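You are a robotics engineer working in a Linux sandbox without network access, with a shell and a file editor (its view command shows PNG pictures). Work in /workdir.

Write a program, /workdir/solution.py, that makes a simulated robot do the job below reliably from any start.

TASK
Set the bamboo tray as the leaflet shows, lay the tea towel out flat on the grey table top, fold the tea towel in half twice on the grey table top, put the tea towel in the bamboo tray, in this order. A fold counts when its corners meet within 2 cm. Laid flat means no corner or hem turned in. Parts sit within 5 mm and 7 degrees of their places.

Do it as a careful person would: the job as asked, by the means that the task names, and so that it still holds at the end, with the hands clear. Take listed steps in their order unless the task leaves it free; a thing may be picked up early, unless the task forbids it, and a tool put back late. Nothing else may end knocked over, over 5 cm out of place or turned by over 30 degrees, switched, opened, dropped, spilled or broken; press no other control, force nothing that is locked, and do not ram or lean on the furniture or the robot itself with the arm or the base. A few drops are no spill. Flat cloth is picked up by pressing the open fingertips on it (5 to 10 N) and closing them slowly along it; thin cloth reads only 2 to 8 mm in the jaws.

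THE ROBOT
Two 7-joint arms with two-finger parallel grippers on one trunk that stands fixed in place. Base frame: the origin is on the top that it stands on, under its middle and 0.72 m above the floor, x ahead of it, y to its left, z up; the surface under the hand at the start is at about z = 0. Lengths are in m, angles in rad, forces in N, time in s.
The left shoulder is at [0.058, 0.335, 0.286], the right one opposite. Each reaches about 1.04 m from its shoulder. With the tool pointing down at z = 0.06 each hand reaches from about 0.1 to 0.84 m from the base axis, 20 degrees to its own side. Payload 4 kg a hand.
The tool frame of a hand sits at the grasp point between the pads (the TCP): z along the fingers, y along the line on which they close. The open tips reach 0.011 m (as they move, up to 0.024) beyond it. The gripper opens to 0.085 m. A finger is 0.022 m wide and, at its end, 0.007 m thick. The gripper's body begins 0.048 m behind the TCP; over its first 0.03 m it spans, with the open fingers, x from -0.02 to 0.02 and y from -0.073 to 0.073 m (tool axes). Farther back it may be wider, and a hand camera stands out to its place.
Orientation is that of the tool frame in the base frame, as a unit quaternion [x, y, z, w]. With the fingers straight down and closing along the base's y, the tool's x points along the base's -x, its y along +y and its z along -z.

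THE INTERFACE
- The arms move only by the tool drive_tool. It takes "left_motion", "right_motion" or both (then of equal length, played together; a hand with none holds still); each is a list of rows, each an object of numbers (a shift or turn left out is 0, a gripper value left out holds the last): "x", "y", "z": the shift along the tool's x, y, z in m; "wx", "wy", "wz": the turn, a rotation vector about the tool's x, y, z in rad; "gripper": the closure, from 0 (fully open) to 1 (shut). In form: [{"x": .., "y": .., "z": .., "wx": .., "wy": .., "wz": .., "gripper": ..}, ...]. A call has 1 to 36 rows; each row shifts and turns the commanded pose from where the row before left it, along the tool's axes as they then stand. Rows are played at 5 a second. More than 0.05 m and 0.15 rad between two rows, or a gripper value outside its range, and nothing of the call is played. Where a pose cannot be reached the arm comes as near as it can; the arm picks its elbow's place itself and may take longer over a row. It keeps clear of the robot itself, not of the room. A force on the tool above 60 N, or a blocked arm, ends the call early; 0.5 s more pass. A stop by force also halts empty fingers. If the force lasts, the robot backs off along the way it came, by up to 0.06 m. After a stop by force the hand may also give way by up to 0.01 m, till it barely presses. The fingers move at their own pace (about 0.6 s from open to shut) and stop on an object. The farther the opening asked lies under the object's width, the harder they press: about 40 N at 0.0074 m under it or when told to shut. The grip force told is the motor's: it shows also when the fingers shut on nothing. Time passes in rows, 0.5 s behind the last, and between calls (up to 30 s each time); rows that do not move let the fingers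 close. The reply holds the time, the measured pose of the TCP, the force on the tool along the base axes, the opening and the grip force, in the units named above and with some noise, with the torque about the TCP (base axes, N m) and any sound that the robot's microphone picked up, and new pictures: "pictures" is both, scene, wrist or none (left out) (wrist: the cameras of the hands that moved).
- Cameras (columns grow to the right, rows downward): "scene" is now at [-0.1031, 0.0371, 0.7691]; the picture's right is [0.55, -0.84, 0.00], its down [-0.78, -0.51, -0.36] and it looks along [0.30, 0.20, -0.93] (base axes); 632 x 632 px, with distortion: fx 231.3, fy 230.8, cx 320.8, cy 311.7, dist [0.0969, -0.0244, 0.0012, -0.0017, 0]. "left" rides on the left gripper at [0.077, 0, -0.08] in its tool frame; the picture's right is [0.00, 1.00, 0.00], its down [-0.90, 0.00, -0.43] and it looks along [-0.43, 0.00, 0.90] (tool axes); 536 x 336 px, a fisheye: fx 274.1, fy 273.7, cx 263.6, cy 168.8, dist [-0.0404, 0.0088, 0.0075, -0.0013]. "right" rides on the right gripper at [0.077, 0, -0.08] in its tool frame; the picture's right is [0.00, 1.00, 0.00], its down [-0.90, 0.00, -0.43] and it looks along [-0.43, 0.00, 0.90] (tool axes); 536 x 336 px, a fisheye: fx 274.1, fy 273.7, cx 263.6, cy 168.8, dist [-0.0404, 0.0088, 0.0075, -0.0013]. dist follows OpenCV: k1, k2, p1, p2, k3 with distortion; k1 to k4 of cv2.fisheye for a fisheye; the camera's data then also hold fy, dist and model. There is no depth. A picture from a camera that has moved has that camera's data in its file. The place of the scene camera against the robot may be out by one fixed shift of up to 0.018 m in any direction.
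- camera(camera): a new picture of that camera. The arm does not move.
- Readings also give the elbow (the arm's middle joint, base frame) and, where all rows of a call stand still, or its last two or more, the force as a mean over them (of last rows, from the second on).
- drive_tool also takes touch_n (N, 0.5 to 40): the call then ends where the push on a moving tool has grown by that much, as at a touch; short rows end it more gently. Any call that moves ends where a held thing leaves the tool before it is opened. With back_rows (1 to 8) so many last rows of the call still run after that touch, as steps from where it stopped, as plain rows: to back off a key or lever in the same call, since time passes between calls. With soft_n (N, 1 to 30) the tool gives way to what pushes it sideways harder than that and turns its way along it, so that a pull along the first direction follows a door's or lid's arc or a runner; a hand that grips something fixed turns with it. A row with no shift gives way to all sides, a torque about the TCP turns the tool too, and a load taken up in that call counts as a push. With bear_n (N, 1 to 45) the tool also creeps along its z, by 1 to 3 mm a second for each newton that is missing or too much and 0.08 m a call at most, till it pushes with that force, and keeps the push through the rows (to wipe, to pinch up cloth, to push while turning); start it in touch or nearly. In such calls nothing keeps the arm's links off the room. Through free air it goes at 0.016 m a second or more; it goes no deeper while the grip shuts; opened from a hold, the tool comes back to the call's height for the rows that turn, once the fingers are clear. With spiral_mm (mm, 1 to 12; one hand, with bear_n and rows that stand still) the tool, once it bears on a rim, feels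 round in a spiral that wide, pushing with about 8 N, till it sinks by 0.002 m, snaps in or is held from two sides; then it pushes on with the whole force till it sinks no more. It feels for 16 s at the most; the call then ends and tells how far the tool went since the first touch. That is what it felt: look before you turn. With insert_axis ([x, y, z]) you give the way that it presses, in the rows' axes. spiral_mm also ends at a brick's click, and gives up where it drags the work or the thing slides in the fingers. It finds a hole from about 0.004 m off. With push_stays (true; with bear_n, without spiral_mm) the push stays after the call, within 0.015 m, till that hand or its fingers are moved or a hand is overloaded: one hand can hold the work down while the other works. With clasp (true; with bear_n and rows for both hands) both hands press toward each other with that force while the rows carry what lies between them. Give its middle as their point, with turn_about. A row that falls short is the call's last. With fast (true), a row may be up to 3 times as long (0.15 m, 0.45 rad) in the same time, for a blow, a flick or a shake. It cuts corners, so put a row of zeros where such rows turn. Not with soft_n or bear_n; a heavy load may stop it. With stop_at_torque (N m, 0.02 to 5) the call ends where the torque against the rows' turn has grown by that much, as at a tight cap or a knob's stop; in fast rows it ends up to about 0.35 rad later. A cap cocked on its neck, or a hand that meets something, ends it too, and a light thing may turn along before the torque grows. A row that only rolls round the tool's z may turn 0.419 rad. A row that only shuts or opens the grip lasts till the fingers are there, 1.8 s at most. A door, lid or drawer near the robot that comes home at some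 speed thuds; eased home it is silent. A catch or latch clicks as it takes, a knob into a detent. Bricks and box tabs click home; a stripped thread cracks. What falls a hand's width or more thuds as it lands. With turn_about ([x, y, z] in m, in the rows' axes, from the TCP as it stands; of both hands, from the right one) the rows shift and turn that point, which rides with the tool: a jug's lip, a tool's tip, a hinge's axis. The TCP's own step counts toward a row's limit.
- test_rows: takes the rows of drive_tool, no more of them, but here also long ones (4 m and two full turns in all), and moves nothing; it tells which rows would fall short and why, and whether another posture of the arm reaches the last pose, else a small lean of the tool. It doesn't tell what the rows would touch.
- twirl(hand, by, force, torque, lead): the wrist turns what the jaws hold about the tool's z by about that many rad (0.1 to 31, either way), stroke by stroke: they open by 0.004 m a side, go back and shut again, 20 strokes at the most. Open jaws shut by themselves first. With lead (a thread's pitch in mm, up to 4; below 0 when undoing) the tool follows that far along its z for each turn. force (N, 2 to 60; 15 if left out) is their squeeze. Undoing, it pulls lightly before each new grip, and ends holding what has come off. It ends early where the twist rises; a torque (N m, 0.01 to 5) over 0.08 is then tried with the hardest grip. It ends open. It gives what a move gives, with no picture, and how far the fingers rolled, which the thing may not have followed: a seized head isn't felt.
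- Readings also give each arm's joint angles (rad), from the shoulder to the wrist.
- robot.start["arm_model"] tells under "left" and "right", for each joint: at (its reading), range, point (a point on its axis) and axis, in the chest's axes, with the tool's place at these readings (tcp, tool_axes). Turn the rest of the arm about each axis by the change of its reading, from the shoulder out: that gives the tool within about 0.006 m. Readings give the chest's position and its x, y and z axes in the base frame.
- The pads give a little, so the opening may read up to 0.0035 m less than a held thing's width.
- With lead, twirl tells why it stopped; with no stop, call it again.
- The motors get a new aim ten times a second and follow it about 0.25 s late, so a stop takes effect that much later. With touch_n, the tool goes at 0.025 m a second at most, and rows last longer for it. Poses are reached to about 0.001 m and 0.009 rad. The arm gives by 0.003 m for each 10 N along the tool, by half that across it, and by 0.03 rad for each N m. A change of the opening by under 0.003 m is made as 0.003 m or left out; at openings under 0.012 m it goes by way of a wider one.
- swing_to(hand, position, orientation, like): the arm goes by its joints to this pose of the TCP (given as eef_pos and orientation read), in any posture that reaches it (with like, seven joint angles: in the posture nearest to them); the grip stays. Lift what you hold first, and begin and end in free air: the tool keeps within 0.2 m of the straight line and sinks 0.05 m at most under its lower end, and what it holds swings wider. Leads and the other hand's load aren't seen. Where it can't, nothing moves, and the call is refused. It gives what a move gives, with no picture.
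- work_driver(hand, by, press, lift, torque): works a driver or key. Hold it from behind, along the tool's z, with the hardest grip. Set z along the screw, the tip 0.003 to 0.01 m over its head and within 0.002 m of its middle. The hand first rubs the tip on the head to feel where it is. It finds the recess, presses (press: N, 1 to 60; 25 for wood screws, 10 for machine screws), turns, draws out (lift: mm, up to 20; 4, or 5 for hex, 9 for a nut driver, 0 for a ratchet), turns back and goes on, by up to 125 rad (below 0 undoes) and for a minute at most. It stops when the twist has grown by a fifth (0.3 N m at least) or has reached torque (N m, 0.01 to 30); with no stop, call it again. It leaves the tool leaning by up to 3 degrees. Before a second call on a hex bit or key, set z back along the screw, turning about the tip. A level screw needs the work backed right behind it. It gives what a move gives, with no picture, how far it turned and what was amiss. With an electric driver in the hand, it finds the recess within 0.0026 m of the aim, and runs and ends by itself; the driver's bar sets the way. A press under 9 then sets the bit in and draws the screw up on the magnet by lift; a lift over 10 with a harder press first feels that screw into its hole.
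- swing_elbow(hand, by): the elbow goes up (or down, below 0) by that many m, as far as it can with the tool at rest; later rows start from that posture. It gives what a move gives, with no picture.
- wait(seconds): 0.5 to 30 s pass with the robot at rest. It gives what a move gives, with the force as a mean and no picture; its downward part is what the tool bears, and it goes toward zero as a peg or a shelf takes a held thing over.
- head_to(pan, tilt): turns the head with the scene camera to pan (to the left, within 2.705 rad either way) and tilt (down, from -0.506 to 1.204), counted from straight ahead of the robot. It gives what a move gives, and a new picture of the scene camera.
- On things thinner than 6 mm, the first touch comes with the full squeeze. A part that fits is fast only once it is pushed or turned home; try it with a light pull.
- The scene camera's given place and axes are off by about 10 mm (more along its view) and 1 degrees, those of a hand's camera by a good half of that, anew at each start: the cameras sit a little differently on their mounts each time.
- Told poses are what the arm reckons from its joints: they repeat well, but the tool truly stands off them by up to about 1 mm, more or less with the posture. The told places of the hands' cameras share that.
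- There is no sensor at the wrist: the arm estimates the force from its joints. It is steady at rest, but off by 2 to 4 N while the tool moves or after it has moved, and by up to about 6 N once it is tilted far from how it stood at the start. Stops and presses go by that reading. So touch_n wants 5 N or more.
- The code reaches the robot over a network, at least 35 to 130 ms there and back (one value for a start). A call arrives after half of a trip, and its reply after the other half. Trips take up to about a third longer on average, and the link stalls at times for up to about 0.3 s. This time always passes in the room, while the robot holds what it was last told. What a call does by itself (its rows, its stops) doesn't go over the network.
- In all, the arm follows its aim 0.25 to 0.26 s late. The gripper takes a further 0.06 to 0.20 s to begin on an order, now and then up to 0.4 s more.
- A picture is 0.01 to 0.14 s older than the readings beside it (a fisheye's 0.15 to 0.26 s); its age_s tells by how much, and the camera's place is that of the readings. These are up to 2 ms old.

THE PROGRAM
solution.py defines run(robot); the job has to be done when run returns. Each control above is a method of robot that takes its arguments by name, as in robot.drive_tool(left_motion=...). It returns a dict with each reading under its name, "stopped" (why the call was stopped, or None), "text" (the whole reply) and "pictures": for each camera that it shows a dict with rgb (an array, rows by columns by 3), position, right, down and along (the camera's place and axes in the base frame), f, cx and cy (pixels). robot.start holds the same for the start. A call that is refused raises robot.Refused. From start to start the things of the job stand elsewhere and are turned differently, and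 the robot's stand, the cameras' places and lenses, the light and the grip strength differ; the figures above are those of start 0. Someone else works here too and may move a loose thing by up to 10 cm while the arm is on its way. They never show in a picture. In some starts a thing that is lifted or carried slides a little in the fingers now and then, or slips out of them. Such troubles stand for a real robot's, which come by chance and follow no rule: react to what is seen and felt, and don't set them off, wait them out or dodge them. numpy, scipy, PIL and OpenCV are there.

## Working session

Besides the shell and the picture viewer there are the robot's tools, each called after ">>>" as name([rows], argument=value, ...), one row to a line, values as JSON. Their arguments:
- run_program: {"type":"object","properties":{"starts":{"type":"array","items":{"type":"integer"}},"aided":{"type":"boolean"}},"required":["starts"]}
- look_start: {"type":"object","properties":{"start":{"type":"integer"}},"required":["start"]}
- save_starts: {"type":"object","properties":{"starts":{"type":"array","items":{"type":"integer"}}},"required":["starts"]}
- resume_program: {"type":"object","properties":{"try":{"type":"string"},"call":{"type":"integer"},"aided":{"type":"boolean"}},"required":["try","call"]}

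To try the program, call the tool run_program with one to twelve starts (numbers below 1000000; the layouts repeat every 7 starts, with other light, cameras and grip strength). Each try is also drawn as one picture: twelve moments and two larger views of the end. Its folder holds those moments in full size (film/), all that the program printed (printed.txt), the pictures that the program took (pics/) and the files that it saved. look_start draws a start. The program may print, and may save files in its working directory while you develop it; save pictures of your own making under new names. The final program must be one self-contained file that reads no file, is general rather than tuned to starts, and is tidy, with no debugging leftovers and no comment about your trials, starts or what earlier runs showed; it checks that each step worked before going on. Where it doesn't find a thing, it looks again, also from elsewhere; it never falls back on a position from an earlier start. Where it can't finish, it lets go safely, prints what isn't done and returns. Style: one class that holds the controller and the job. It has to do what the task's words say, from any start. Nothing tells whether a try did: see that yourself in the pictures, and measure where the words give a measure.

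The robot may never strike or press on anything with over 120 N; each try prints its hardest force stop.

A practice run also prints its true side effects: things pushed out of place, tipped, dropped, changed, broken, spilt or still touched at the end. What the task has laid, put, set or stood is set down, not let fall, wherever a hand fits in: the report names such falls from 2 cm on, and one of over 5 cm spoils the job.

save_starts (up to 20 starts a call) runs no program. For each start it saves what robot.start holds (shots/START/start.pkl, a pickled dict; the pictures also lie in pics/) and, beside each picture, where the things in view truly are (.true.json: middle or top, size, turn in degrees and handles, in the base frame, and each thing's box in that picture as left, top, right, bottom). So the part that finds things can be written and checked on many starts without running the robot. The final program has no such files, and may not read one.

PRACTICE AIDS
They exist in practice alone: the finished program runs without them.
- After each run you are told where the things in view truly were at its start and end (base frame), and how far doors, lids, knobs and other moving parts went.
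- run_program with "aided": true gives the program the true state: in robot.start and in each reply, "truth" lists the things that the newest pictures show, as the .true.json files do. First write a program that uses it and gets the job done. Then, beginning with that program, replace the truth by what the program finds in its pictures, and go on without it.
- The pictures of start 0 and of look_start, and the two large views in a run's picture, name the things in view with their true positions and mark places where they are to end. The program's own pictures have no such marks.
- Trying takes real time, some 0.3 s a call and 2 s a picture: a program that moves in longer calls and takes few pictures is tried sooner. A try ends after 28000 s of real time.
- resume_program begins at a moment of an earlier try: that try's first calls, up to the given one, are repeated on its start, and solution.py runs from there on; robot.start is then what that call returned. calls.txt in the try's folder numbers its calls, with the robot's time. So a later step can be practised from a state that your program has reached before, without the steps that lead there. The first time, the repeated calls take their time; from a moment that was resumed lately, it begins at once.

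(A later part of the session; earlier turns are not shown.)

View /workdir/runs/066_start130/film.png

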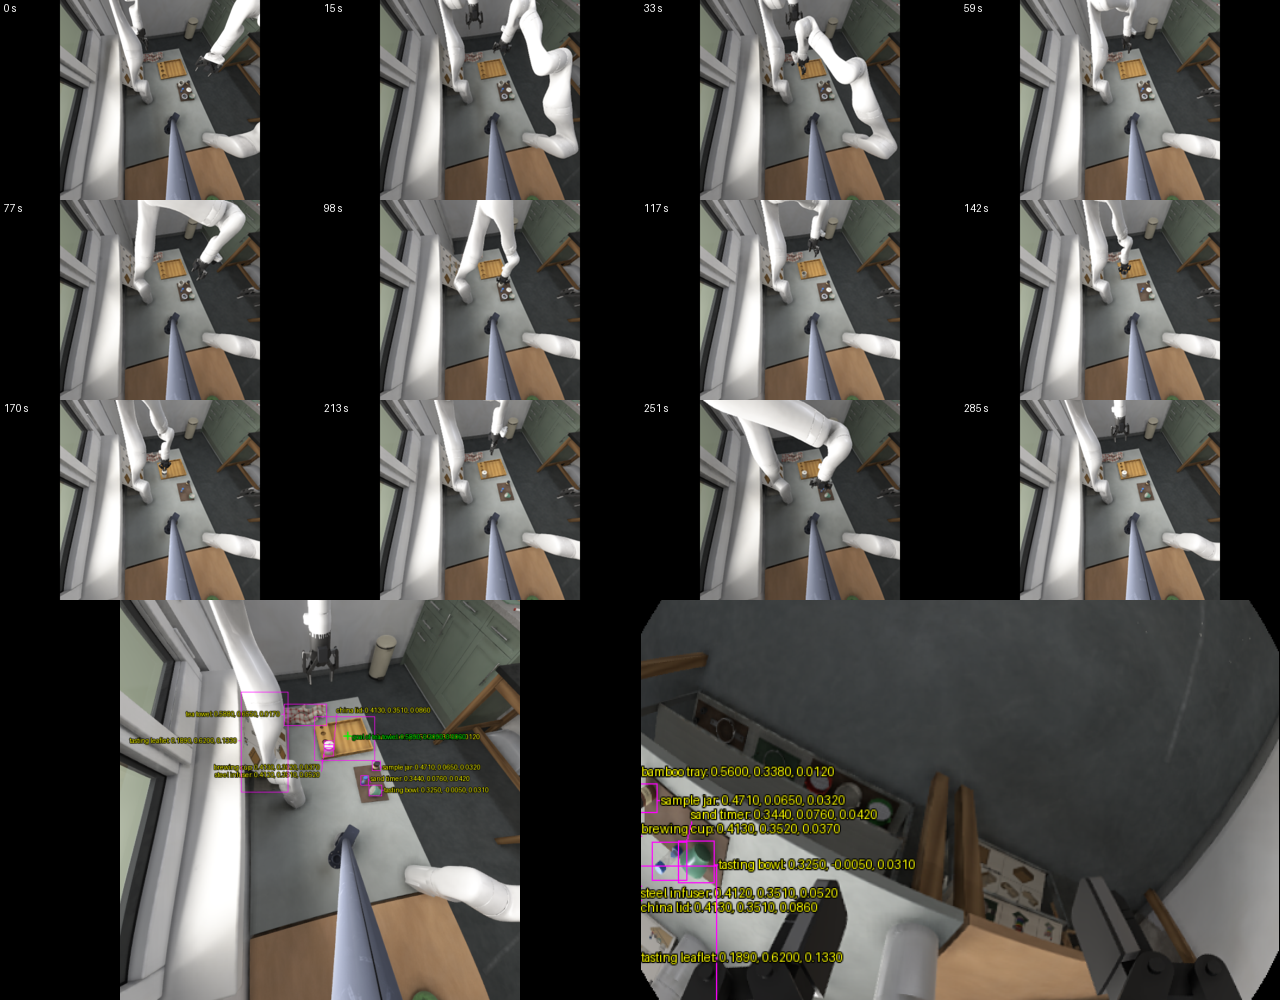

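```bash
cd /workdir; python3 -c "
from PIL import Image
ims=[Image.open('runs/066_start130/pics/%s_left.png'%n) for n in ['144','167','171','174','188','191']]
W,H=ims[0].size
o=Image.new('RGB',(W*2,H*3))
for i,m in enumerate(ims): o.paste(m,((i%2)*W,(i//2)*H))
o.save('v/a.png')"; grep -l "left the tool" runs/*/log.txt | while read f; do echo $f; grep "left the tool" $f | cut -c1-120; done | head -80
```

```text
runs/011_start5/log.txt
6 drive_tool t238/35  l[0.4696, 0.0094, 0.1929] w0.0024 F[1.1, -0.2, -0.8] q[-0.7, 0.2, -0.6, 2.1, 0.0, 0.9, -0.8] r[0.1
runs/032_start8/log.txt
61 drive_tool t92/86  l[0.374, -0.1897, 0.0963] w0.0049 F[-0.2, -0.2, 1.7] q[0.3, 0.5, -0.3, 2.0, 0.2, 0.7, -1.1] stoppe
runs/035_start14/log.txt
166 drive_tool t250/302  l[0.4528, -0.1671, 0.1115] w0.0 F[1.4, 0.5, -0.8] q[0.1, 0.5, -0.3, 1.9, 0.2, 0.7, -1.0] stoppe
runs/050_start21/log.txt
61 drive_tool t95/104  l[0.4909, -0.149, 0.0957] w0.0 F[0.3, 0.3, 0.3] q[0.1, 0.5, -0.2, 2.0, 0.2, 0.7, -1.0] stopped in
runs/050_start25/log.txt
437 drive_tool t798/1395  l[0.1279, -0.004, 0.292] w0.0024 F[0.6, -1.5, -1.4] q[-0.6, -0.8, -0.9, 2.0, -0.6, 1.7, 0.1] r
runs/050_start27/log.txt
280 drive_tool t504/688 {'bear_n': 8} l[0.1372, -0.0502, 0.0258] w0.0075 F[0.9, -0.4, 0.9] q[1.0, 0.6, -0.4, 2.4, 0.9, 0
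519 drive_tool t1176/2214  l[0.4084, -0.291, 0.0991] w0.0 F[-0.6, -0.1, -0.7] q[0.2, 0.8, -0.6, 1.6, 0.5, 0.9, 1.1] r[0.
550 drive_tool t1266/2382  l[0.3593, 0.0361, 0.033] w0.0039 F[0.5, -1.9, -1.3] q[0.3, 0.6, -0.2, 2.5, 0.5, 0.4, -0.2] r[
runs/051_start28/log.txt
219 drive_tool t366/599  l[0.3412, -0.0518, 0.0318] w0.0 F[0.1, -0.1, -3.0] q[0.4, 0.5, -0.2, 2.5, 0.5, 0.2, 0.0] r[0.19
runs/051_start29/log.txt
293 drive_tool t560/1229 {'touch_n': 5} l[0.4419, -0.0383, 0.4002] w0.0 F[1.8, -0.7, 1.2] q[-0.2, -0.1, -0.3, 1.6, -0.0,
runs/051_start30/log.txt
232 drive_tool t395/710 {'touch_n': 5} l[0.3841, -0.0938, 0.3999] w0.0024 F[-1.5, 0.4, 0.5] q[0.1, -0.0, -0.3, 1.6, -0.0
runs/051_start34/log.txt
60 drive_tool t93/145  l[0.3642, -0.2033, 0.0968] w0.0132 F[0.8, -0.6, -0.1] q[0.3, 0.5, -0.3, 1.9, 0.2, 0.7, -1.1] stop
61 drive_tool t93/146  l[0.37, -0.2003, 0.0965] w0.0 F[0.3, -0.4, 2.1] q[0.3, 0.5, -0.3, 1.9, 0.2, 0.7, -1.1] stopped in
291 drive_tool t496/958  l[0.3748, -0.1076, 0.4004] w0.0 F[0.7, -0.3, 1.0] q[-0.1, 0.0, -0.5, 1.5, 0.0, 1.6, 0.7] r[0.22
334 drive_tool t617/1290  l[0.4175, -0.0649, 0.3994] w0.0 F[-0.9, 1.2, 0.1] q[-0.2, -0.0, -0.4, 1.6, -0.0, 1.6, 1.3] r[0
365 drive_tool t699/1533  l[0.384, -0.1181, 0.0312] w0.0 F[0.0, 1.2, 0.2] q[0.2, 0.6, -0.3, 2.2, 0.5, 0.4, 0.7] r[0.2048
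runs/051_start36/log.txt
240 drive_tool t433/945  l[0.4021, -0.0034, 0.0344] w0.0 F[-2.3, -0.4, 0.8] q[-2.4, -0.6, -2.4, 2.4, -0.9, 0.5, 1.7] r[0
372 drive_tool t809/1778  l[0.4181, 0.0161, 0.0314] w0.0 F[-2.7, 1.8, 0.0] q[-0.1, 0.6, -0.3, 2.5, 0.8, 0.3, -0.6] r[0.4
runs/053_start38/log.txt
230 drive_tool t390/446 {'bear_n': 6} l[0.439, -0.0013, 0.0279] w0.0 F[0.9, -1.4, 0.6] q[-0.1, 0.5, -0.2, 2.5, 0.5, 0.2,
runs/053_start40/log.txt
248 drive_tool t461/527 {'bear_n': 6} l[0.44, -0.0022, 0.0281] w0.0 F[1.6, 1.7, 0.4] q[0.0, 0.5, -0.1, 2.5, 0.2, 0.1, -0
runs/053_start42/log.txt
258 drive_tool t477/578  l[0.3082, -0.2096, 0.3879] w0.0 F[1.1, -0.9, 0.4] q[0.1, 0.3, -0.8, 1.3, 0.2, 1.6, 0.7] stopped
runs/053_start43/log.txt
240 drive_tool t427/536  l[0.3119, -0.1771, 0.2665] w0.0 F[-1.4, -0.8, -1.3] q[0.6, 0.2, -0.1, 1.8, 0.0, 1.2, -2.4] stop
runs/053_start47/log.txt
305 drive_tool t586/797  l[0.2956, -0.2344, 0.3984] w0.0 F[3.1, 1.1, -1.1] q[0.1, 0.5, -1.1, 1.2, 0.4, 1.7, 0.3] stopped
runs/053_start49/log.txt
272 drive_tool t492/616  l[0.4562, -0.2093, 0.1063] w0.0027 F[-0.4, 0.5, -2.2] q[-0.0, 0.6, -0.5, 1.8, 0.4, 0.8, 0.7] r[
runs/054_start59/log.txt
253 drive_tool t467/779  l[0.2121, 0.0076, 0.0329] w0.0 F[0.3, -1.0, 0.7] q[0.7, 0.6, -0.4, 2.5, 0.5, 0.4, -0.8] r[0.210
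runs/054_start60/log.txt
290 drive_tool t557/922  r[0.3982, -0.0042, 0.0541] w0.0848 F[-0.9, -1.3, -1.3] q[1.1, 1.1, -0.2, 1.0, 0.2, 1.1, -1.3] s
runs/055_start62/log.txt
254 drive_tool t479/554  l[0.3876, -0.0616, 0.0302] w0.0 F[-0.2, 0.2, -0.1] q[0.3, 0.5, -0.1, 2.4, 0.3, 0.2, -0.4] r[0.4
runs/055_start63/log.txt
300 drive_tool t589/711  l[0.4, -0.034, 0.0985] w0.0008 F[0.4, 0.5, 0.0] q[0.4, 0.3, 0.1, 2.4, -0.1, 0.5, 0.6] r[0.3903,
runs/055_start65/log.txt
61 drive_tool t93/89  l[0.3853, -0.1948, 0.0964] w0.0004 F[-0.7, -1.5, 0.9] q[0.3, 0.5, -0.3, 2.0, 0.2, 0.7, -1.0] stopp
runs/055_start67/log.txt
184 drive_tool t282/249  l[0.4713, -0.1653, 0.1124] w0.0 F[-1.1, -1.9, 0.2] q[0.1, 0.5, -0.2, 1.9, 0.2, 0.7, -0.9] stopp
runs/055_start68/log.txt
102 drive_tool t161/150  l[0.2746, -0.2585, 0.1255] w0.0 F[-1.3, -1.0, -2.1] q[0.5, 0.6, -0.4, 1.8, 0.3, 0.9, -1.3] stop
runs/055_start70/log.txt
254 drive_tool t492/559  l[0.397, -0.0448, 0.0311] w0.0 F[0.8, 0.6, -1.4] q[0.2, 0.5, -0.1, 2.4, 0.2, 0.2, -0.3] r[0.429
runs/055_start71/log.txt
238 drive_tool t424/441  l[0.4257, -0.0231, 0.0323] w0.0035 F[0.1, -0.7, -0.9] q[0.2, 0.5, 0.0, 2.5, -0.0, 0.2, 0.8] r[0
runs/055_start72/log.txt
61 drive_tool t96/94  l[0.4812, -0.1503, 0.0958] w0.0091 F[-1.3, 0.9, -0.8] q[0.1, 0.5, -0.2, 2.0, 0.2, 0.7, -1.0] stopp
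runs/055_start73/log.txt
250 drive_tool t448/458  l[0.4314, 0.0053, 0.0309] w0.0036 F[-0.4, -0.6, 1.3] q[0.1, 0.5, -0.0, 2.5, 0.3, 0.2, 0.5] r[0.
runs/056_start77/log.txt
295 drive_tool t584/970  l[0.1465, -0.1638, 0.0314] w0.0024 F[0.9, -1.3, -1.6] q[0.8, 0.7, -0.5, 2.1, 0.6, 0.5, -2.7] st
runs/056_start79/log.txt
273 drive_tool t538/902  l[0.4369, -0.2539, 0.0293] w0.0024 F[0.0, -0.3, -0.9] q[-0.1, 1.0, -1.0, 1.7, 1.0, 1.0, 0.9] r[
384 drive_tool t849/1527  l[0.4567, -0.1491, 0.0303] w0.0019 F[0.3, -1.0, -0.9] q[-0.2, 0.8, -0.6, 2.0, 0.8, 0.6, 1.2] r
runs/056_start81/log.txt
336 drive_tool t733/1386  r[0.4469, -0.0344, 0.0519] w0.0853 F[1.3, 0.8, -2.8] q[1.1, 1.2, -0.2, 0.7, 0.2, 1.3, -1.2] st
runs/056_start83/log.txt
355 drive_tool t750/1435  l[0.3059, -0.0875, 0.0319] w0.0 F[-0.2, 0.1, 0.5] q[0.6, 0.5, -0.1, 2.4, 0.2, 0.2, -2.7] stopp
runs/057_start86/log.txt
61 drive_tool t93/93  l[0.3802, -0.1972, 0.0961] w0.0013 F[0.0, -3.1, -0.7] q[0.3, 0.5, -0.3, 2.0, 0.2, 0.7, -1.0] stopp
runs/058_start103/log.txt
390 drive_tool t794/1144  l[0.1806, 0.0154, 0.033] w0.0024 F[-1.4, 1.0, -1.1] q[-1.4, -0.8, -2.1, 2.5, -1.1, 0.9, 0.6] r
runs/058_start104/log.txt
339 drive_tool t616/822  l[0.304, -0.1859, 0.0334] w0.0 F[2.6, -1.3, -0.9] q[0.8, 0.6, 0.1, 2.1, -0.2, 0.4, -2.4] stoppe
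runs/058_start105/log.txt
675 drive_tool t1486/2294  l[0.3685, -0.0397, 0.2654] w0.0 F[3.7, -0.2, -0.2] q[-0.3, -0.1, -0.7, 2.1, -0.1, 1.1, 0.9] r
```

View /workdir/v/a.png

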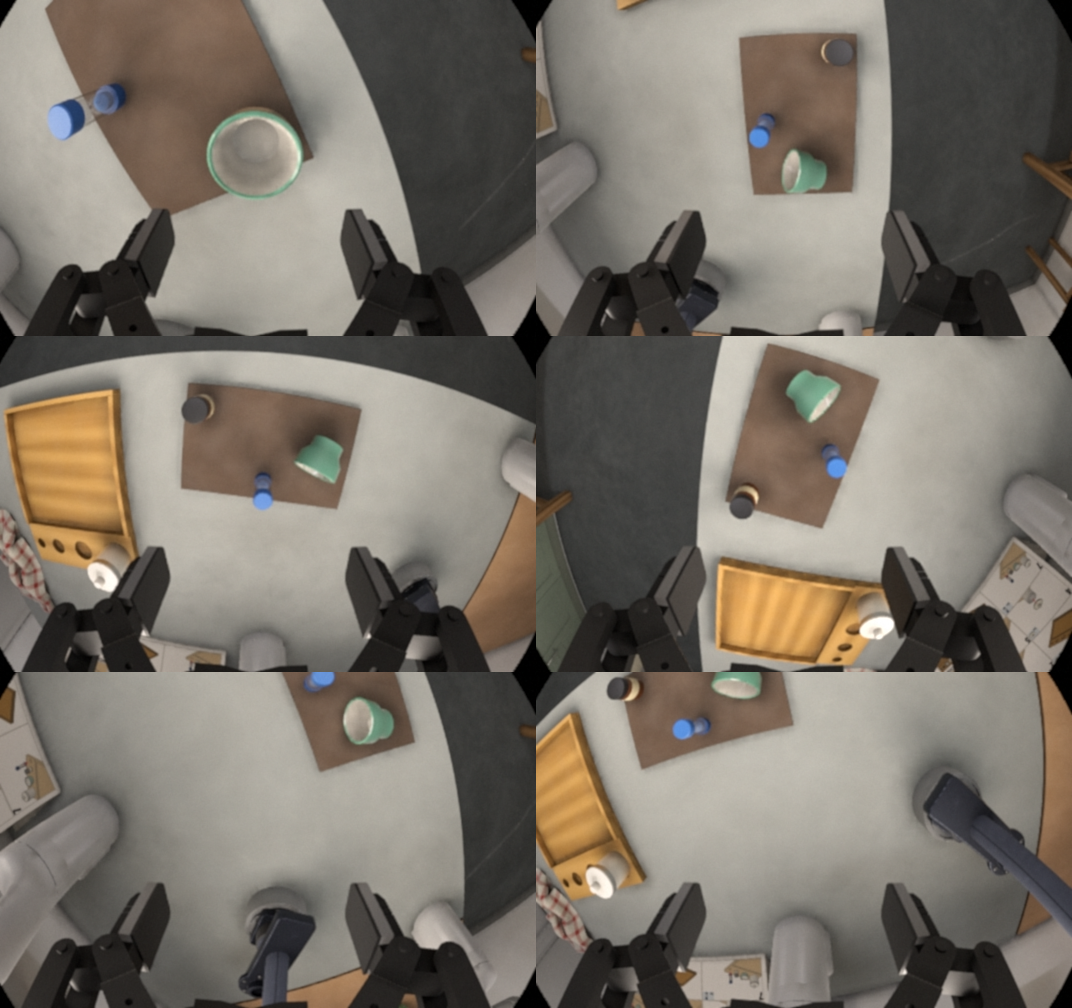

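```bash
cd /workdir; cat src/50_cloth.py src/60_fold.py src/80_job.py
```

```text
    # ------------------------------------------------------------------ seeing the towel

    def towel_map(self, view, centre, half, z=0.003):
        """The table round the centre from above: its points, their redness and their brightness."""
        points = self.grid(centre, half, self.PIXEL)
        colours = np.log((self.sample(view, self.lifted(points, z)) + 10) / (self.table_colour(view) + 10))
        red = ndimage.gaussian_filter(np.minimum(colours @ [1, -2.5, 1.5], colours @ [1, -1, 0]), 0.8)
        smooth = ndimage.gaussian_filter(np.nan_to_num(red), 1)
        peaks = (smooth == ndimage.maximum_filter(smooth, 9)) & (smooth > 0.3)
        if peaks.sum() < 3:
            return None
        level = np.percentile(red[peaks & np.isfinite(red)], 70)
        weights = np.maximum(smooth - 0.45 * level, 0)
        sums = [ndimage.uniform_filter(weights * part, 7) for part in (points[..., 0], points[..., 1], 1)]
        peaks &= smooth > 0.55 * level
        towel = dict(points=points, red=red, light=colours[..., 2],
                     dots=np.column_stack([part[peaks] / sums[2][peaks] for part in sums[:2]]))
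        self.trace_stripes(towel)
        towel["lattice"] = self.lattice(towel)
        return towel

    def map_values(self, towel, layer, points):
        columns, rows = np.moveaxis((points - towel["points"][0, 0]) / self.PIXEL, -1, 0)
        return ndimage.map_coordinates(towel[layer], [rows, columns], order=1, cval=np.nan)

    def trace_stripes(self, towel):
        """Adds to the map the four stripes of each crossing, which of them end at a hem, and the towel's area."""
        dots, radii = towel["dots"], np.arange(0.0, 0.062, 0.001)
        fan = self.heading(np.radians(np.arange(0, 360, 4)))
        rays = self.map_values(towel, "red", dots[:, None, None] + fan[:, None] * radii[:, None])
        lines = np.nan_to_num(rays[..., 10:30]).clip(0, 0.2).sum(-1).reshape(-1, 2, 45).sum(1)
        first = lines.argmax(1)
        across = first[:, None] + np.arange(16, 30)
        second = first + 16 + np.take_along_axis(lines, across % 45, 1).argmax(1)
        picks = np.column_stack([first, second, first + 45, second + 45]) % 90
        ways, rays = fan[picks], np.take_along_axis(rays, picks[..., None], 1)
        limit = max(0.03, 0.5 * np.percentile(np.nan_to_num(rays[..., 20]), 65))
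        lengths = radii[np.argmax(~(rays > limit) | (radii == radii[-1]), -1)]

        ends = dots[:, None] + ways * lengths[..., None]
        patch = self.grid(np.zeros(2), 0.008, 0.004).reshape(-1, 2)
        beyond = self.map_values(towel, "red", (ends + 0.016 * ways)[:, :, None] + patch).max(-1)
        free = (lengths > 0.007) & (lengths < 0.033) & (beyond < 1.2 * limit)
        owners, outward = np.nonzero(free)[0], ways[free]
        offsets = dots[owners] - dots[owners, None]
        beside = (np.abs(np.linalg.norm(offsets, axis=-1) - self.PITCH) < 0.01) & (outward @ outward.T > 0.85) \
            & (np.abs((offsets * outward).sum(-1)) < 0.016) & (np.abs(lengths[free] - lengths[free][:, None]) < 0.008)
        hems = np.full(free.shape, -1)
        hems[free] = connected_components(beside, directed=False)[1]
        for hem in np.unique(hems[free]):
            if np.median(np.abs(lengths[hems == hem][:, None] - self.MARGINS).min(1)) > 0.003:
                hems[hems == hem] = -1

        near = np.linalg.norm(towel["points"][:, :, None] - dots, axis=-1).min(-1) < 0.06
        stripes = ndimage.binary_opening(near & (towel["red"] > limit))
        apart = ndimage.distance_transform_edt(~stripes) * self.PIXEL > 0.025
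        area = ndimage.binary_fill_holes(ndimage.distance_transform_edt(~apart) * self.PIXEL > 0.025)
        towel.update(ways=ways, lengths=lengths, hems=hems, stripes=stripes, area=area)

    def hem_points(self, towel):
        """For each stripe that ends at a hem: a point to pinch it at, the way out, and the hem's number.

        Fourth comes how many stripes show on both hems of the corner that the stripe is next to, if any;
        there the point keeps its distance from the other hem, too.
        """
        hems = towel["hems"]
        counts = np.bincount(hems.ravel() + 1)[hems + 1] * (hems >= 0)
        dots, arms = np.nonzero(counts > 1)
        ahead, beside = (towel["ways"] * ((counts > 1) * (towel["lengths"] - inset - self.deeper))[..., None]
                         for inset in (0.016, 0.022))
        points = towel["dots"][dots] + ahead[dots, arms] + beside[dots, arms - 1] + beside[dots, arms - 3]
        corners = np.minimum(counts[dots, arms], np.maximum(counts[dots, arms - 1], counts[dots, arms - 3]))
        return points, towel["ways"][dots, arms], hems[dots, arms], corners

    def crossings_beside(self, towel, hem):
        """The row of crossings next to a hem, as far as it shows, also where the hem lies on another layer."""
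        dots, ways = towel["dots"], towel["ways"]
        row = np.argwhere(towel["hems"] == hem).tolist()
        for dot, arm in row:
            for side in (1, 3):
                gaps = np.linalg.norm(dots - dots[dot] - self.PITCH * ways[dot, arm - side], axis=1)
                likeness = ways[gaps.argmin()] @ ways[dot, arm]
                beside = [gaps.argmin(), likeness.argmax()]
                if gaps.min() < 0.009 and likeness.max() > 0.96 and beside not in row:
                    row.append(beside)
        return dots[[dot for dot, _ in row]]

    def rim_points(self, towel):
        """Points a little inside the towel's outline."""
        outline = max(self.outlines(towel["area"]), key=len)
        points = towel["points"][outline[::5, 0, 1], outline[::5, 0, 0]]
        return points + (0.014 + 1.5 * self.deeper) * self.heading(self.bearing(points.mean(0) - points))

    def towel_axes(self, towel):
        """Unit vectors along the stripes: the first near the table edge's direction, the second pointing inward."""
        turns = np.exp(4j * (self.bearing(towel["ways"]) - self.edge[0]))
        return self.heading(self.edge[0] + np.angle(turns.sum()) / 4 + np.array([0, np.pi / 2]))

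    def lattice(self, towel):
        """The top layer's crossings as an array, in their order along the towel's axes; NaN where one doesn't show."""
        dots, axes = towel["dots"], self.towel_axes(towel)
        drooping = self.on_table(dots)[:, 1] < 0.002
        queue = [np.linalg.norm(dots - dots.mean(0), axis=1).argmin()]
        cells = {queue[0]: (0, 0)}
        for dot in queue:
            for step in ((1, 0), (0, 1), (-1, 0), (0, -1)):
                way = step @ axes + towel["ways"][dot, np.argmax(towel["ways"][dot] @ (step @ axes))]
                gaps = np.linalg.norm(dots - dots[dot] - self.PITCH * way / np.linalg.norm(way), axis=1)
                if gaps.min() < 0.009 and gaps.argmin() not in cells and not drooping[gaps.argmin()]:
                    cells[gaps.argmin()] = np.add(cells[dot], step)
                    queue.append(gaps.argmin())
        cells = np.array(list(cells.values()))
        lattice = np.full((*np.ptp(cells, axis=0) + 1, 2), np.nan)
        lattice[tuple((cells - cells.min(0)).T)] = dots[queue]
        return lattice

    def lattice_point(self, lattice, cell):
        """Where the cloth lies at these lattice coordinates, going by the crossings near them."""
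        cells = np.argwhere(np.isfinite(lattice[..., 0]))
        weights = 1 / (0.5 + np.linalg.norm(cells - cell, axis=1)[:, None]) ** 2
        terms = np.column_stack([np.ones(len(cells)), cells - cell])
        return np.linalg.lstsq(terms * weights, lattice[tuple(cells.T)] * weights, rcond=None)[0][0]

    def stripe_ends(self, towel, axis, end):
        """How far the stripes run on beyond the lattice's low (0) or high (1) end of this axis, in any layer."""
        rows = np.moveaxis(towel["lattice"], axis, 0)[::1 - 2 * end]
        outer, inner = (np.array([self.lattice_point(rows, (row, k)) for k in range(rows.shape[1])]) for row in (0, 1))
        ways, radii = self.heading(self.bearing(outer - inner))[:, None], np.arange(0, 0.07, 0.001)
        rays = np.max([self.map_values(towel, "red", outer[:, None] + ways * radii[:, None] + self.turned(ways, np.pi / 2) * aside)
                       for aside in np.linspace(-0.012, 0.012, 7)], axis=0)
        red = rays > 0.5 * np.nanmedian(self.map_values(towel, "red", (outer + inner) / 2))
        return radii[np.argmin(ndimage.grey_closing(red, (1, 7)) & (radii < radii[-1]), 1)]

    def margins(self, towel):
        """How far the hems lie beyond the outer crossings: for each of the towel's axes, backward and forward."""
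        return np.array([[np.median(self.stripe_ends(towel, axis, end)) for end in (0, 1)] for axis in (0, 1)])

    @staticmethod
    def face_up(margins):
        """Which face of the towel shows, 1 or -1, going by how its wide margins follow each other round it."""
        return np.sign(np.prod(np.diff(margins)))

    def towel_corners(self, towel, margins):
        """The corners of the top layer, indexed by the low (0) or high (1) end of each of the towel's axes."""
        lattice = towel["lattice"]
        cells = margins / self.PITCH * [-1, 1] + np.outer(np.subtract(lattice.shape[:2], 1), [0, 1])
        return np.array([[self.lattice_point(lattice, (x, y)) for y in cells[1]] for x in cells[0]])

    def lies_open(self, towel):
        """Whether nearly all crossings show in their lattice."""
        if towel is None:
            return False
        shown = np.isfinite(towel["lattice"][..., 0])
        return sorted(shown.shape) == sorted(self.LATTICE) and shown.sum() >= shown.size - 2

    def turned_in(self, towel):
        """How much is missing from the open towel's hems where that is most, and from each of its corners."""
        margins = self.margins(towel)
        hems = [margins[axis, end] - self.stripe_ends(towel, axis, end).min() for axis, end in np.ndindex(2, 2)]
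        hems += list(self.PITCH - margins.sum(1))
        places, steps = self.towel_corners(towel, margins), np.arange(-0.006, 0.03, 0.001)
        corners = np.zeros((2, 2))
        for ends in np.ndindex(2, 2):
            line = places[ends] + np.outer(steps, (1 - 2 * np.array(ends)) @ self.towel_axes(towel))
            light, red = (self.map_values(towel, layer, line) for layer in ("light", "red"))
            bare = (np.abs(light[4:] - light[:-4]) < 0.06) & (red[4:] < 0.15) & (steps[4:] < steps[-1])
            corners[ends] = steps[4 + bare.argmin()]
        self.note('missing',np.array(hems)*1e3,corners.ravel()*1e3)
        return max(hems), corners

    def towel_bounds(self, towel):
        """The towel's axes, and the least and the greatest coordinates along them that any layer reaches."""
        axes = self.towel_axes(towel)
        return axes, *np.percentile(towel["points"][towel["stripes"]] @ axes.T, (0.2, 99.8), axis=0)

    def stick_out(self, towel, margins, ends):
        """How far lower layers stand out beyond the top layer's corner at these ends of the towel's axes."""
        ways = self.towel_axes(towel) * (2 * np.array(ends) - 1)[:, None]
        places = towel["points"][towel["stripes"]] @ ways.T
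        near = np.linalg.norm(places - places[places.sum(1).argmax()], axis=1) < 0.06
        gaps = np.percentile(places[near], 99, axis=0) - ways @ self.towel_corners(towel, margins)[ends]
        # The lattice may have run on over a lower layer, by a whole pitch.
        return np.linalg.norm(np.maximum((gaps + 0.012) % self.PITCH - 0.012, 0))

    def is_folded(self, towel, size, margins, corners, allowed, slack):
        """Whether the folded towel has this size, and its layers meet at these corners."""
        if towel is None or min(towel["lattice"].shape[:2]) < 3:
            return False
        _, low, high = self.towel_bounds(towel)
        gap = max(self.stick_out(towel, np.array(margins), ends) for ends in corners)
        self.note('X folded', np.round((high - low - size) * 1e3), np.round(gap * 1e3), towel['lattice'].shape[:2])
        return np.abs(high - low - size).max() < 0.016 + slack and gap < allowed + slack

    # ------------------------------------------------------------------ folding the towel

    def fold_lengthwise(self, towel, margins):
        """Lifts the towel's long middle line with both hands till the halves hang together, and lays them down turned.

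        Hanging skews the weave toward the corners with equal margins; the pinch is set askew to make up for that.
        """
        right, left = self.towel_corners(towel, margins).mean(1)
        middle, direction, span = (left + right) / 2, self.bearing(left - right), np.linalg.norm(left - right) - 0.06
        middle += 0.0045 * self.heading(direction + np.pi / 2)
        skew = -0.38 * self.face_up(margins)
        if not self.pinch(self.pair(middle, 0.024, direction, span, skew), 0.055):
            return False
        self.follow_pairs(self.pair(middle, 0.19, direction, span, 0), step=0.02)
        self.follow_pairs(self.pair(self.spot(0.26, 0.18), 0.19, self.edge[0] + np.pi / 4, span, 0), step=0.025)
        way = [(0.23, 0.19), (0.23, 0.158), (0.17, 0.135), (0.11, 0.11), (0.04, 0.065), (0, 0.034)]
        return self.sweep(self.spot(0.398, 0.19), self.edge[0] + np.pi / 2, span, 0, -1, way, ahead=0.014, higher=0.018)

    def tipped(self, point, z, way, lean):
        """A pose for the right hand, tipped by lean degrees along the way, with the fingers closing along it."""
        return self.pose(point, z, self.bearing(way) - np.pi / 2, np.radians(lean) * way)

    def grip_overhang(self, point, way, opening):
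        """Grips all layers where the towel stands out over the table's edge, on the line through this point.

        The lower fingertip feels for the edge and stays close to it while the fingers shut, to scoop up what droops.
        """
        def at(tips, z, lean, width):
            reach = self.tip_reach(width) * np.sin(np.radians(lean)) - width / 2 * np.cos(np.radians(lean))
            return self.tipped(self.at_edge(point, way, tips - reach), z, way, lean)

        self.rise("right", 0.12)
        self.move("right", at(-0.09, 0.12, 45, opening), at(-0.05, 0.015, 78, opening), opening=opening)
        z = max(0.0065, opening / 2 - 0.0195)
        self.move("right", at(-0.003, z, 78, opening), step=0.012)
        self.move("right", at(0.007, z, 78, opening), step=0.002, touch_n=7)
        felt = self.on_table(self.here("right"))[1] - self.on_table(at(0, z, 78, opening))[1]
        self.note('felt',felt)
        tips = min(felt, 0.0015) - 0.002
        self.move("right", at(tips, z, 78, opening))
        self.move("right", at(tips, 0.0065, 78, 0), step=0.0015, opening=0, gradually=True)
        self.set_opening(["right"], 0)
        if self.has_cloth("right"):
            self.move("right", self.raised(self.here("right"), 0.012))
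            return True
        self.set_opening(["right"], opening)
        self.move("right", at(-0.05, 0.012, 78, opening), at(-0.09, 0.12, 45, opening))
        return False

    def at_edge(self, point, way, inward):
        """The point, moved along the way till it is so far in from the table's edge."""
        return point + way * (inward - self.on_table(point)[1]) / (way @ self.heading(self.edge[0] + np.pi / 2))

    def fold_crosswise(self, strip, margins):
        """Draws the strip's end a little over the table's edge, grips it there and takes it to the other end."""
        overhang, inset = 0.02, 0.058
        for _ in range(3):
            across, lengthwise = self.towel_axes(strip)
            near, far = self.strip_corners(strip, margins)
            end, yaw = near + inset * across, self.bearing(-lengthwise)
            start, goal = (self.pose(place + 0.012 * across + 0.06 * lengthwise, 0, yaw)
                           for place in (end, self.at_edge(end, lengthwise, -overhang)))
            self.slide(start, [goal], 4)
            strip = self.see_towel()
            if strip is None or min(strip["lattice"].shape[:2]) < 3:
                return
            near, far = self.strip_corners(strip, margins)
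            lengthwise = self.heading(self.bearing(far - near))
            across = self.turned(lengthwise, -np.pi / 2)
            end = near + inset * across
            self.note('cross',self.on_table(near),self.on_table(far),self.on_table(end))
            if abs(self.on_table(end)[1] + overhang) < 0.006 and self.grip_overhang(end, lengthwise, 0.05):
                break
        else:
            return
        start = self.here("right")[:2]
        goal = far + (inset + 0.003) * across - (0.037 + (start - near) @ lengthwise) * lengthwise
        way = [(0.05, 0.04, 55), (0.22, 0.08, 15), (0.42, 0.125, -10), (0.64, 0.165, -15), (0.87, 0.125, -15),
               (0.96, 0.07, -10), (1, 0.037, 0)]
        self.move("right", *(self.tipped(start + part * (goal - start), z, lengthwise, lean) for part, z, lean in way), step=0.02)
        self.comb_out(["right"], lengthwise)

    def strip_corners(self, strip, margins):
        """The open corners of the once folded towel, as if its near end didn't droop over the table's edge."""
        unseen = (max(self.LATTICE) - strip["lattice"].shape[1]) * self.PITCH
        return self.towel_corners(strip, margins + [[0, 0], [unseen, 0]])[0]

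    def stow(self, packet):
        """Turns the packet's open end over the table's edge, grips it there and draws it into the tray's recess."""
        self.find_tray()
        self.park("left")
        inward = self.heading(self.edge[0] + np.pi / 2)
        axes, low, high = self.towel_bounds(packet)
        half, middle = (high - low)[1] / 2, (low + high) / 2 @ axes
        goal = self.spot(0.27, half - 0.028)
        way = [self.pose(middle, 0, self.bearing(-axes[1])), self.pose((middle + goal) / 2, 0, self.edge[0])]
        for _ in range(3):
            way += [self.pose(goal + back * inward, 0, self.bearing(inward)) for back in (0.035, 0)]
            self.slide(way[0], way[1:], 4)
            packet = self.see_towel()
            if packet is None:
                return
            (across, lengthwise), low, high = self.towel_bounds(packet)
            self.note('stow',self.on_table(low[1]*lengthwise+high[0]*across),high-low)
            self.mark('TURNED')
            if self.grip_overhang((high[0] - 0.048) * across + low[1] * lengthwise, lengthwise, 0.06):
                break
            way = [self.pose((low + high)[0] / 2 * across + (high[1] - half) * lengthwise, 0, self.bearing(lengthwise))]
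        else:
            return
        start = self.here("right")[:2]
        way = self.heading(self.tray[2])
        line = [(0.115, 0.23, 65), (0.105, 0.175, 65), (0.045, 0.16, 65), (-0.035, 0.105, 62), (-0.063, 0.07, 55),
                (-0.086, 0.04, 45)]
        line = [self.tipped(self.on_tray(self.RECESS + [x, -0.015]), z, way, lean) for x, z, lean in line]
        halfway = self.heading(self.bearing(way + lengthwise))
        if self.move("right", self.tipped(start + 0.015 * lengthwise, 0.08, lengthwise, 70),
                     self.tipped(start + 0.085 * lengthwise, 0.19, lengthwise, 65),
                     self.tipped(self.on_tray(self.RECESS - [0.185, 0.03]), 0.23, halfway, 65), line[0]):
            self.move("right", *line[1:], step=0.02)
        self.let_go(["right"], 0.025)

    def see_recess(self):
        """The map of the tray's recess, or None unless the towel lies all inside the tray."""
        middle = self.on_tray(self.RECESS)
        self.rise("right", 0.2)
        self.move("right", self.viewpoint("right", self.lifted(middle, 0), 0.28, self.tray[2]), opening=0.085)
        towel = self.towel_map(self.look("right"), middle, 0.24, 0.012)
        if towel is None or not towel["stripes"].any():
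            return None
        places = np.abs(self.turned(towel["points"][towel["stripes"]] - self.tray[:2], -self.tray[2]))
        self.note('recess',self.TRAY-np.percentile(places, 99.8, axis=0))
        return towel if np.all(np.percentile(places, 99.8, axis=0) < self.TRAY) else None

    def fold_and_stow(self, slack):
        """Takes the towel through all its steps; False as soon as its layers miss each other."""
        for _ in range(4):
            towel = self.spread_towel()
            margins = self.margins(towel)
            self.mark('FLAT')
            if self.fold_lengthwise(towel, margins):
                break
        (near, far), (back, front) = margins
        width, length = self.PITCH * np.sort(self.LATTICE)
        strip, margins = self.see_towel(), np.array([[front, back], [near, far]])
        self.mark('FOLD1')
        if not self.is_folded(strip, (width / 2, length), margins, [(0, 0), (0, 1)], 0.011, slack):
            return False
        self.fold_crosswise(strip, margins)
        packet = self.see_towel()
        self.mark('FOLD2')
        if not self.is_folded(packet, (width / 2, length / 2), [[back], [near]], [(0, 1)], 0.0155, slack):
            return False
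        self.stow(packet)
        packet = self.see_recess()
        self.mark('STOWED')
        return self.is_folded(packet, (length / 2, width / 2), [[near], [back]], [(0, 0)], 0.0135, slack)

    # ------------------------------------------------------------------ the job

    def survey(self):
        """Finds the table's edge and the tray, and calibrates both hand cameras on the tray."""
        view = self.look("scene")
        if not (self.spot_tray(view) and self.spot_edge(view)):
            raise RuntimeError("the tray or the table's edge was not found")
        self.move("left", self.raised(self.here("left"), 0.05), self.reachable("left", self.over(0.82, 0.36, 0.34)))
        self.calibrate("right", [(-0.1, 0.02, 0.18, -1.6), (0.04, 0.12, 0.13, -0.8), (-0.09, 0.12, 0.13, 0),
                                 (0.02, 0.1, 0.13, 0.9), (-0.14, 0.18, 0.2, 1.7)])
        self.move("right", self.over(0.02, -0.08, 0.3, -45))
        self.calibrate("left", [(0.0, 0.0, 0.18, 1.7), (0.08, 0.11, 0.11, 1.0), (-0.02, 0.11, 0.11, 0),
                                (0.12, 0.04, 0.16, -1.2), (-0.06, 0.11, 0.11, -2.2), (-0.14, 0.08, 0.18, -3.0)])
        self.note('CAL',self.tray,self.mounts['left'],self.mounts['right'])

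    def set_tray(self):
        self.search_parts("cup", self.spot(0.3, 0.14))
        for name in self.PARTS:
            self.set_part(name)

    def clear_table(self):
        """Measures the table's edge and slides the empty board out of the way."""
        self.move("left", self.raised(self.here("left"), 0.05), self.reachable("left", self.over(0.75, 0.33, 0.3)))
        views = [self.look_at("right", self.lifted(self.spot(along, 0.08), 0), 0.22, self.edge[0] + 1.5) for along in (0.2, 0.4)]
        if not self.fit_edge(views):
            raise RuntimeError("the table's edge could not be measured")
        self.board_home = self.board = self.find_board(self.spot(0.28, 0.14))
        self.move_board(np.r_[self.spot(-0.01, 0.125), self.edge[0]])

    def put_board_back(self):
        if self.board_home is not None:
            self.rise("right", 0.2)
            self.board = self.find_board(self.board)
            self.move_board(self.board_home)

    def put_away_towel(self):
        """Spreads, folds and stows the towel; where a step has gone wrong, it begins anew."""
        for slack in (0, 0.001, 0.002, 0.004, 0.008):
            self.draw_out(self.search_towel())
            self.held = [self.here("left")[:2]]
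            if self.fold_and_stow(slack):
                return
        raise RuntimeError("the tea towel could not be folded neatly and stowed")

    def check_tray(self):
        """Makes sure that the parts still stand in their places."""
        self.park("right")
        self.rise("left", 0.2)
        self.find_tray()
        middle = self.lifted(self.on_tray(self.WELLS.mean(0)), 0.05)
        views = [self.look_at("left", middle, 0.2, self.tray[2] + turn) for turn in (-1.2, 0.3)]
        for name in ("lid", "bowl", "jar", "timer"):
            if self.part_near(views, name, self.seat_of(name)) is None:
                raise RuntimeError(f"the {name} no longer stands in its place")

    def stand_down(self):
        """Sets down whatever the hands still hold, and takes them out of the way."""
        for hand in HANDS:
            if self.state[hand + "_grip_force"] > 10 and self.width(hand) > 0.0012:
                pose = self.here(hand)
                self.move(hand, self.pose(pose, 0.02, pose[3], pose[4:]), step=0.005, touch_n=6)
                self.let_go([hand], min(self.width(hand) + 0.03, 0.085))
        if self.edge is not None:
            self.park(*HANDS)

    def attempt(self, undone, *steps):
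        """Takes these steps in turn; where one fails, it says what is left undone, and lets go."""
        try:
            for step in steps:
                step()
        except (RuntimeError, self.robot.Refused) as trouble:
            print(f"Not done: {undone} ({trouble}).")
            self.stand_down()
            return False
        return True

    def do_job(self):
        if self.attempt("the tray is not set, nor the tea towel folded and put in it", self.survey, self.set_tray):
            self.robot.towel = True
            self.attempt("the tea towel is not folded and in the tray", self.clear_table, self.put_away_towel)
            self.attempt("the parts board is not back in its place", self.put_board_back)
            self.attempt("the tray is no longer set", self.check_tray, self.stand_down)
```

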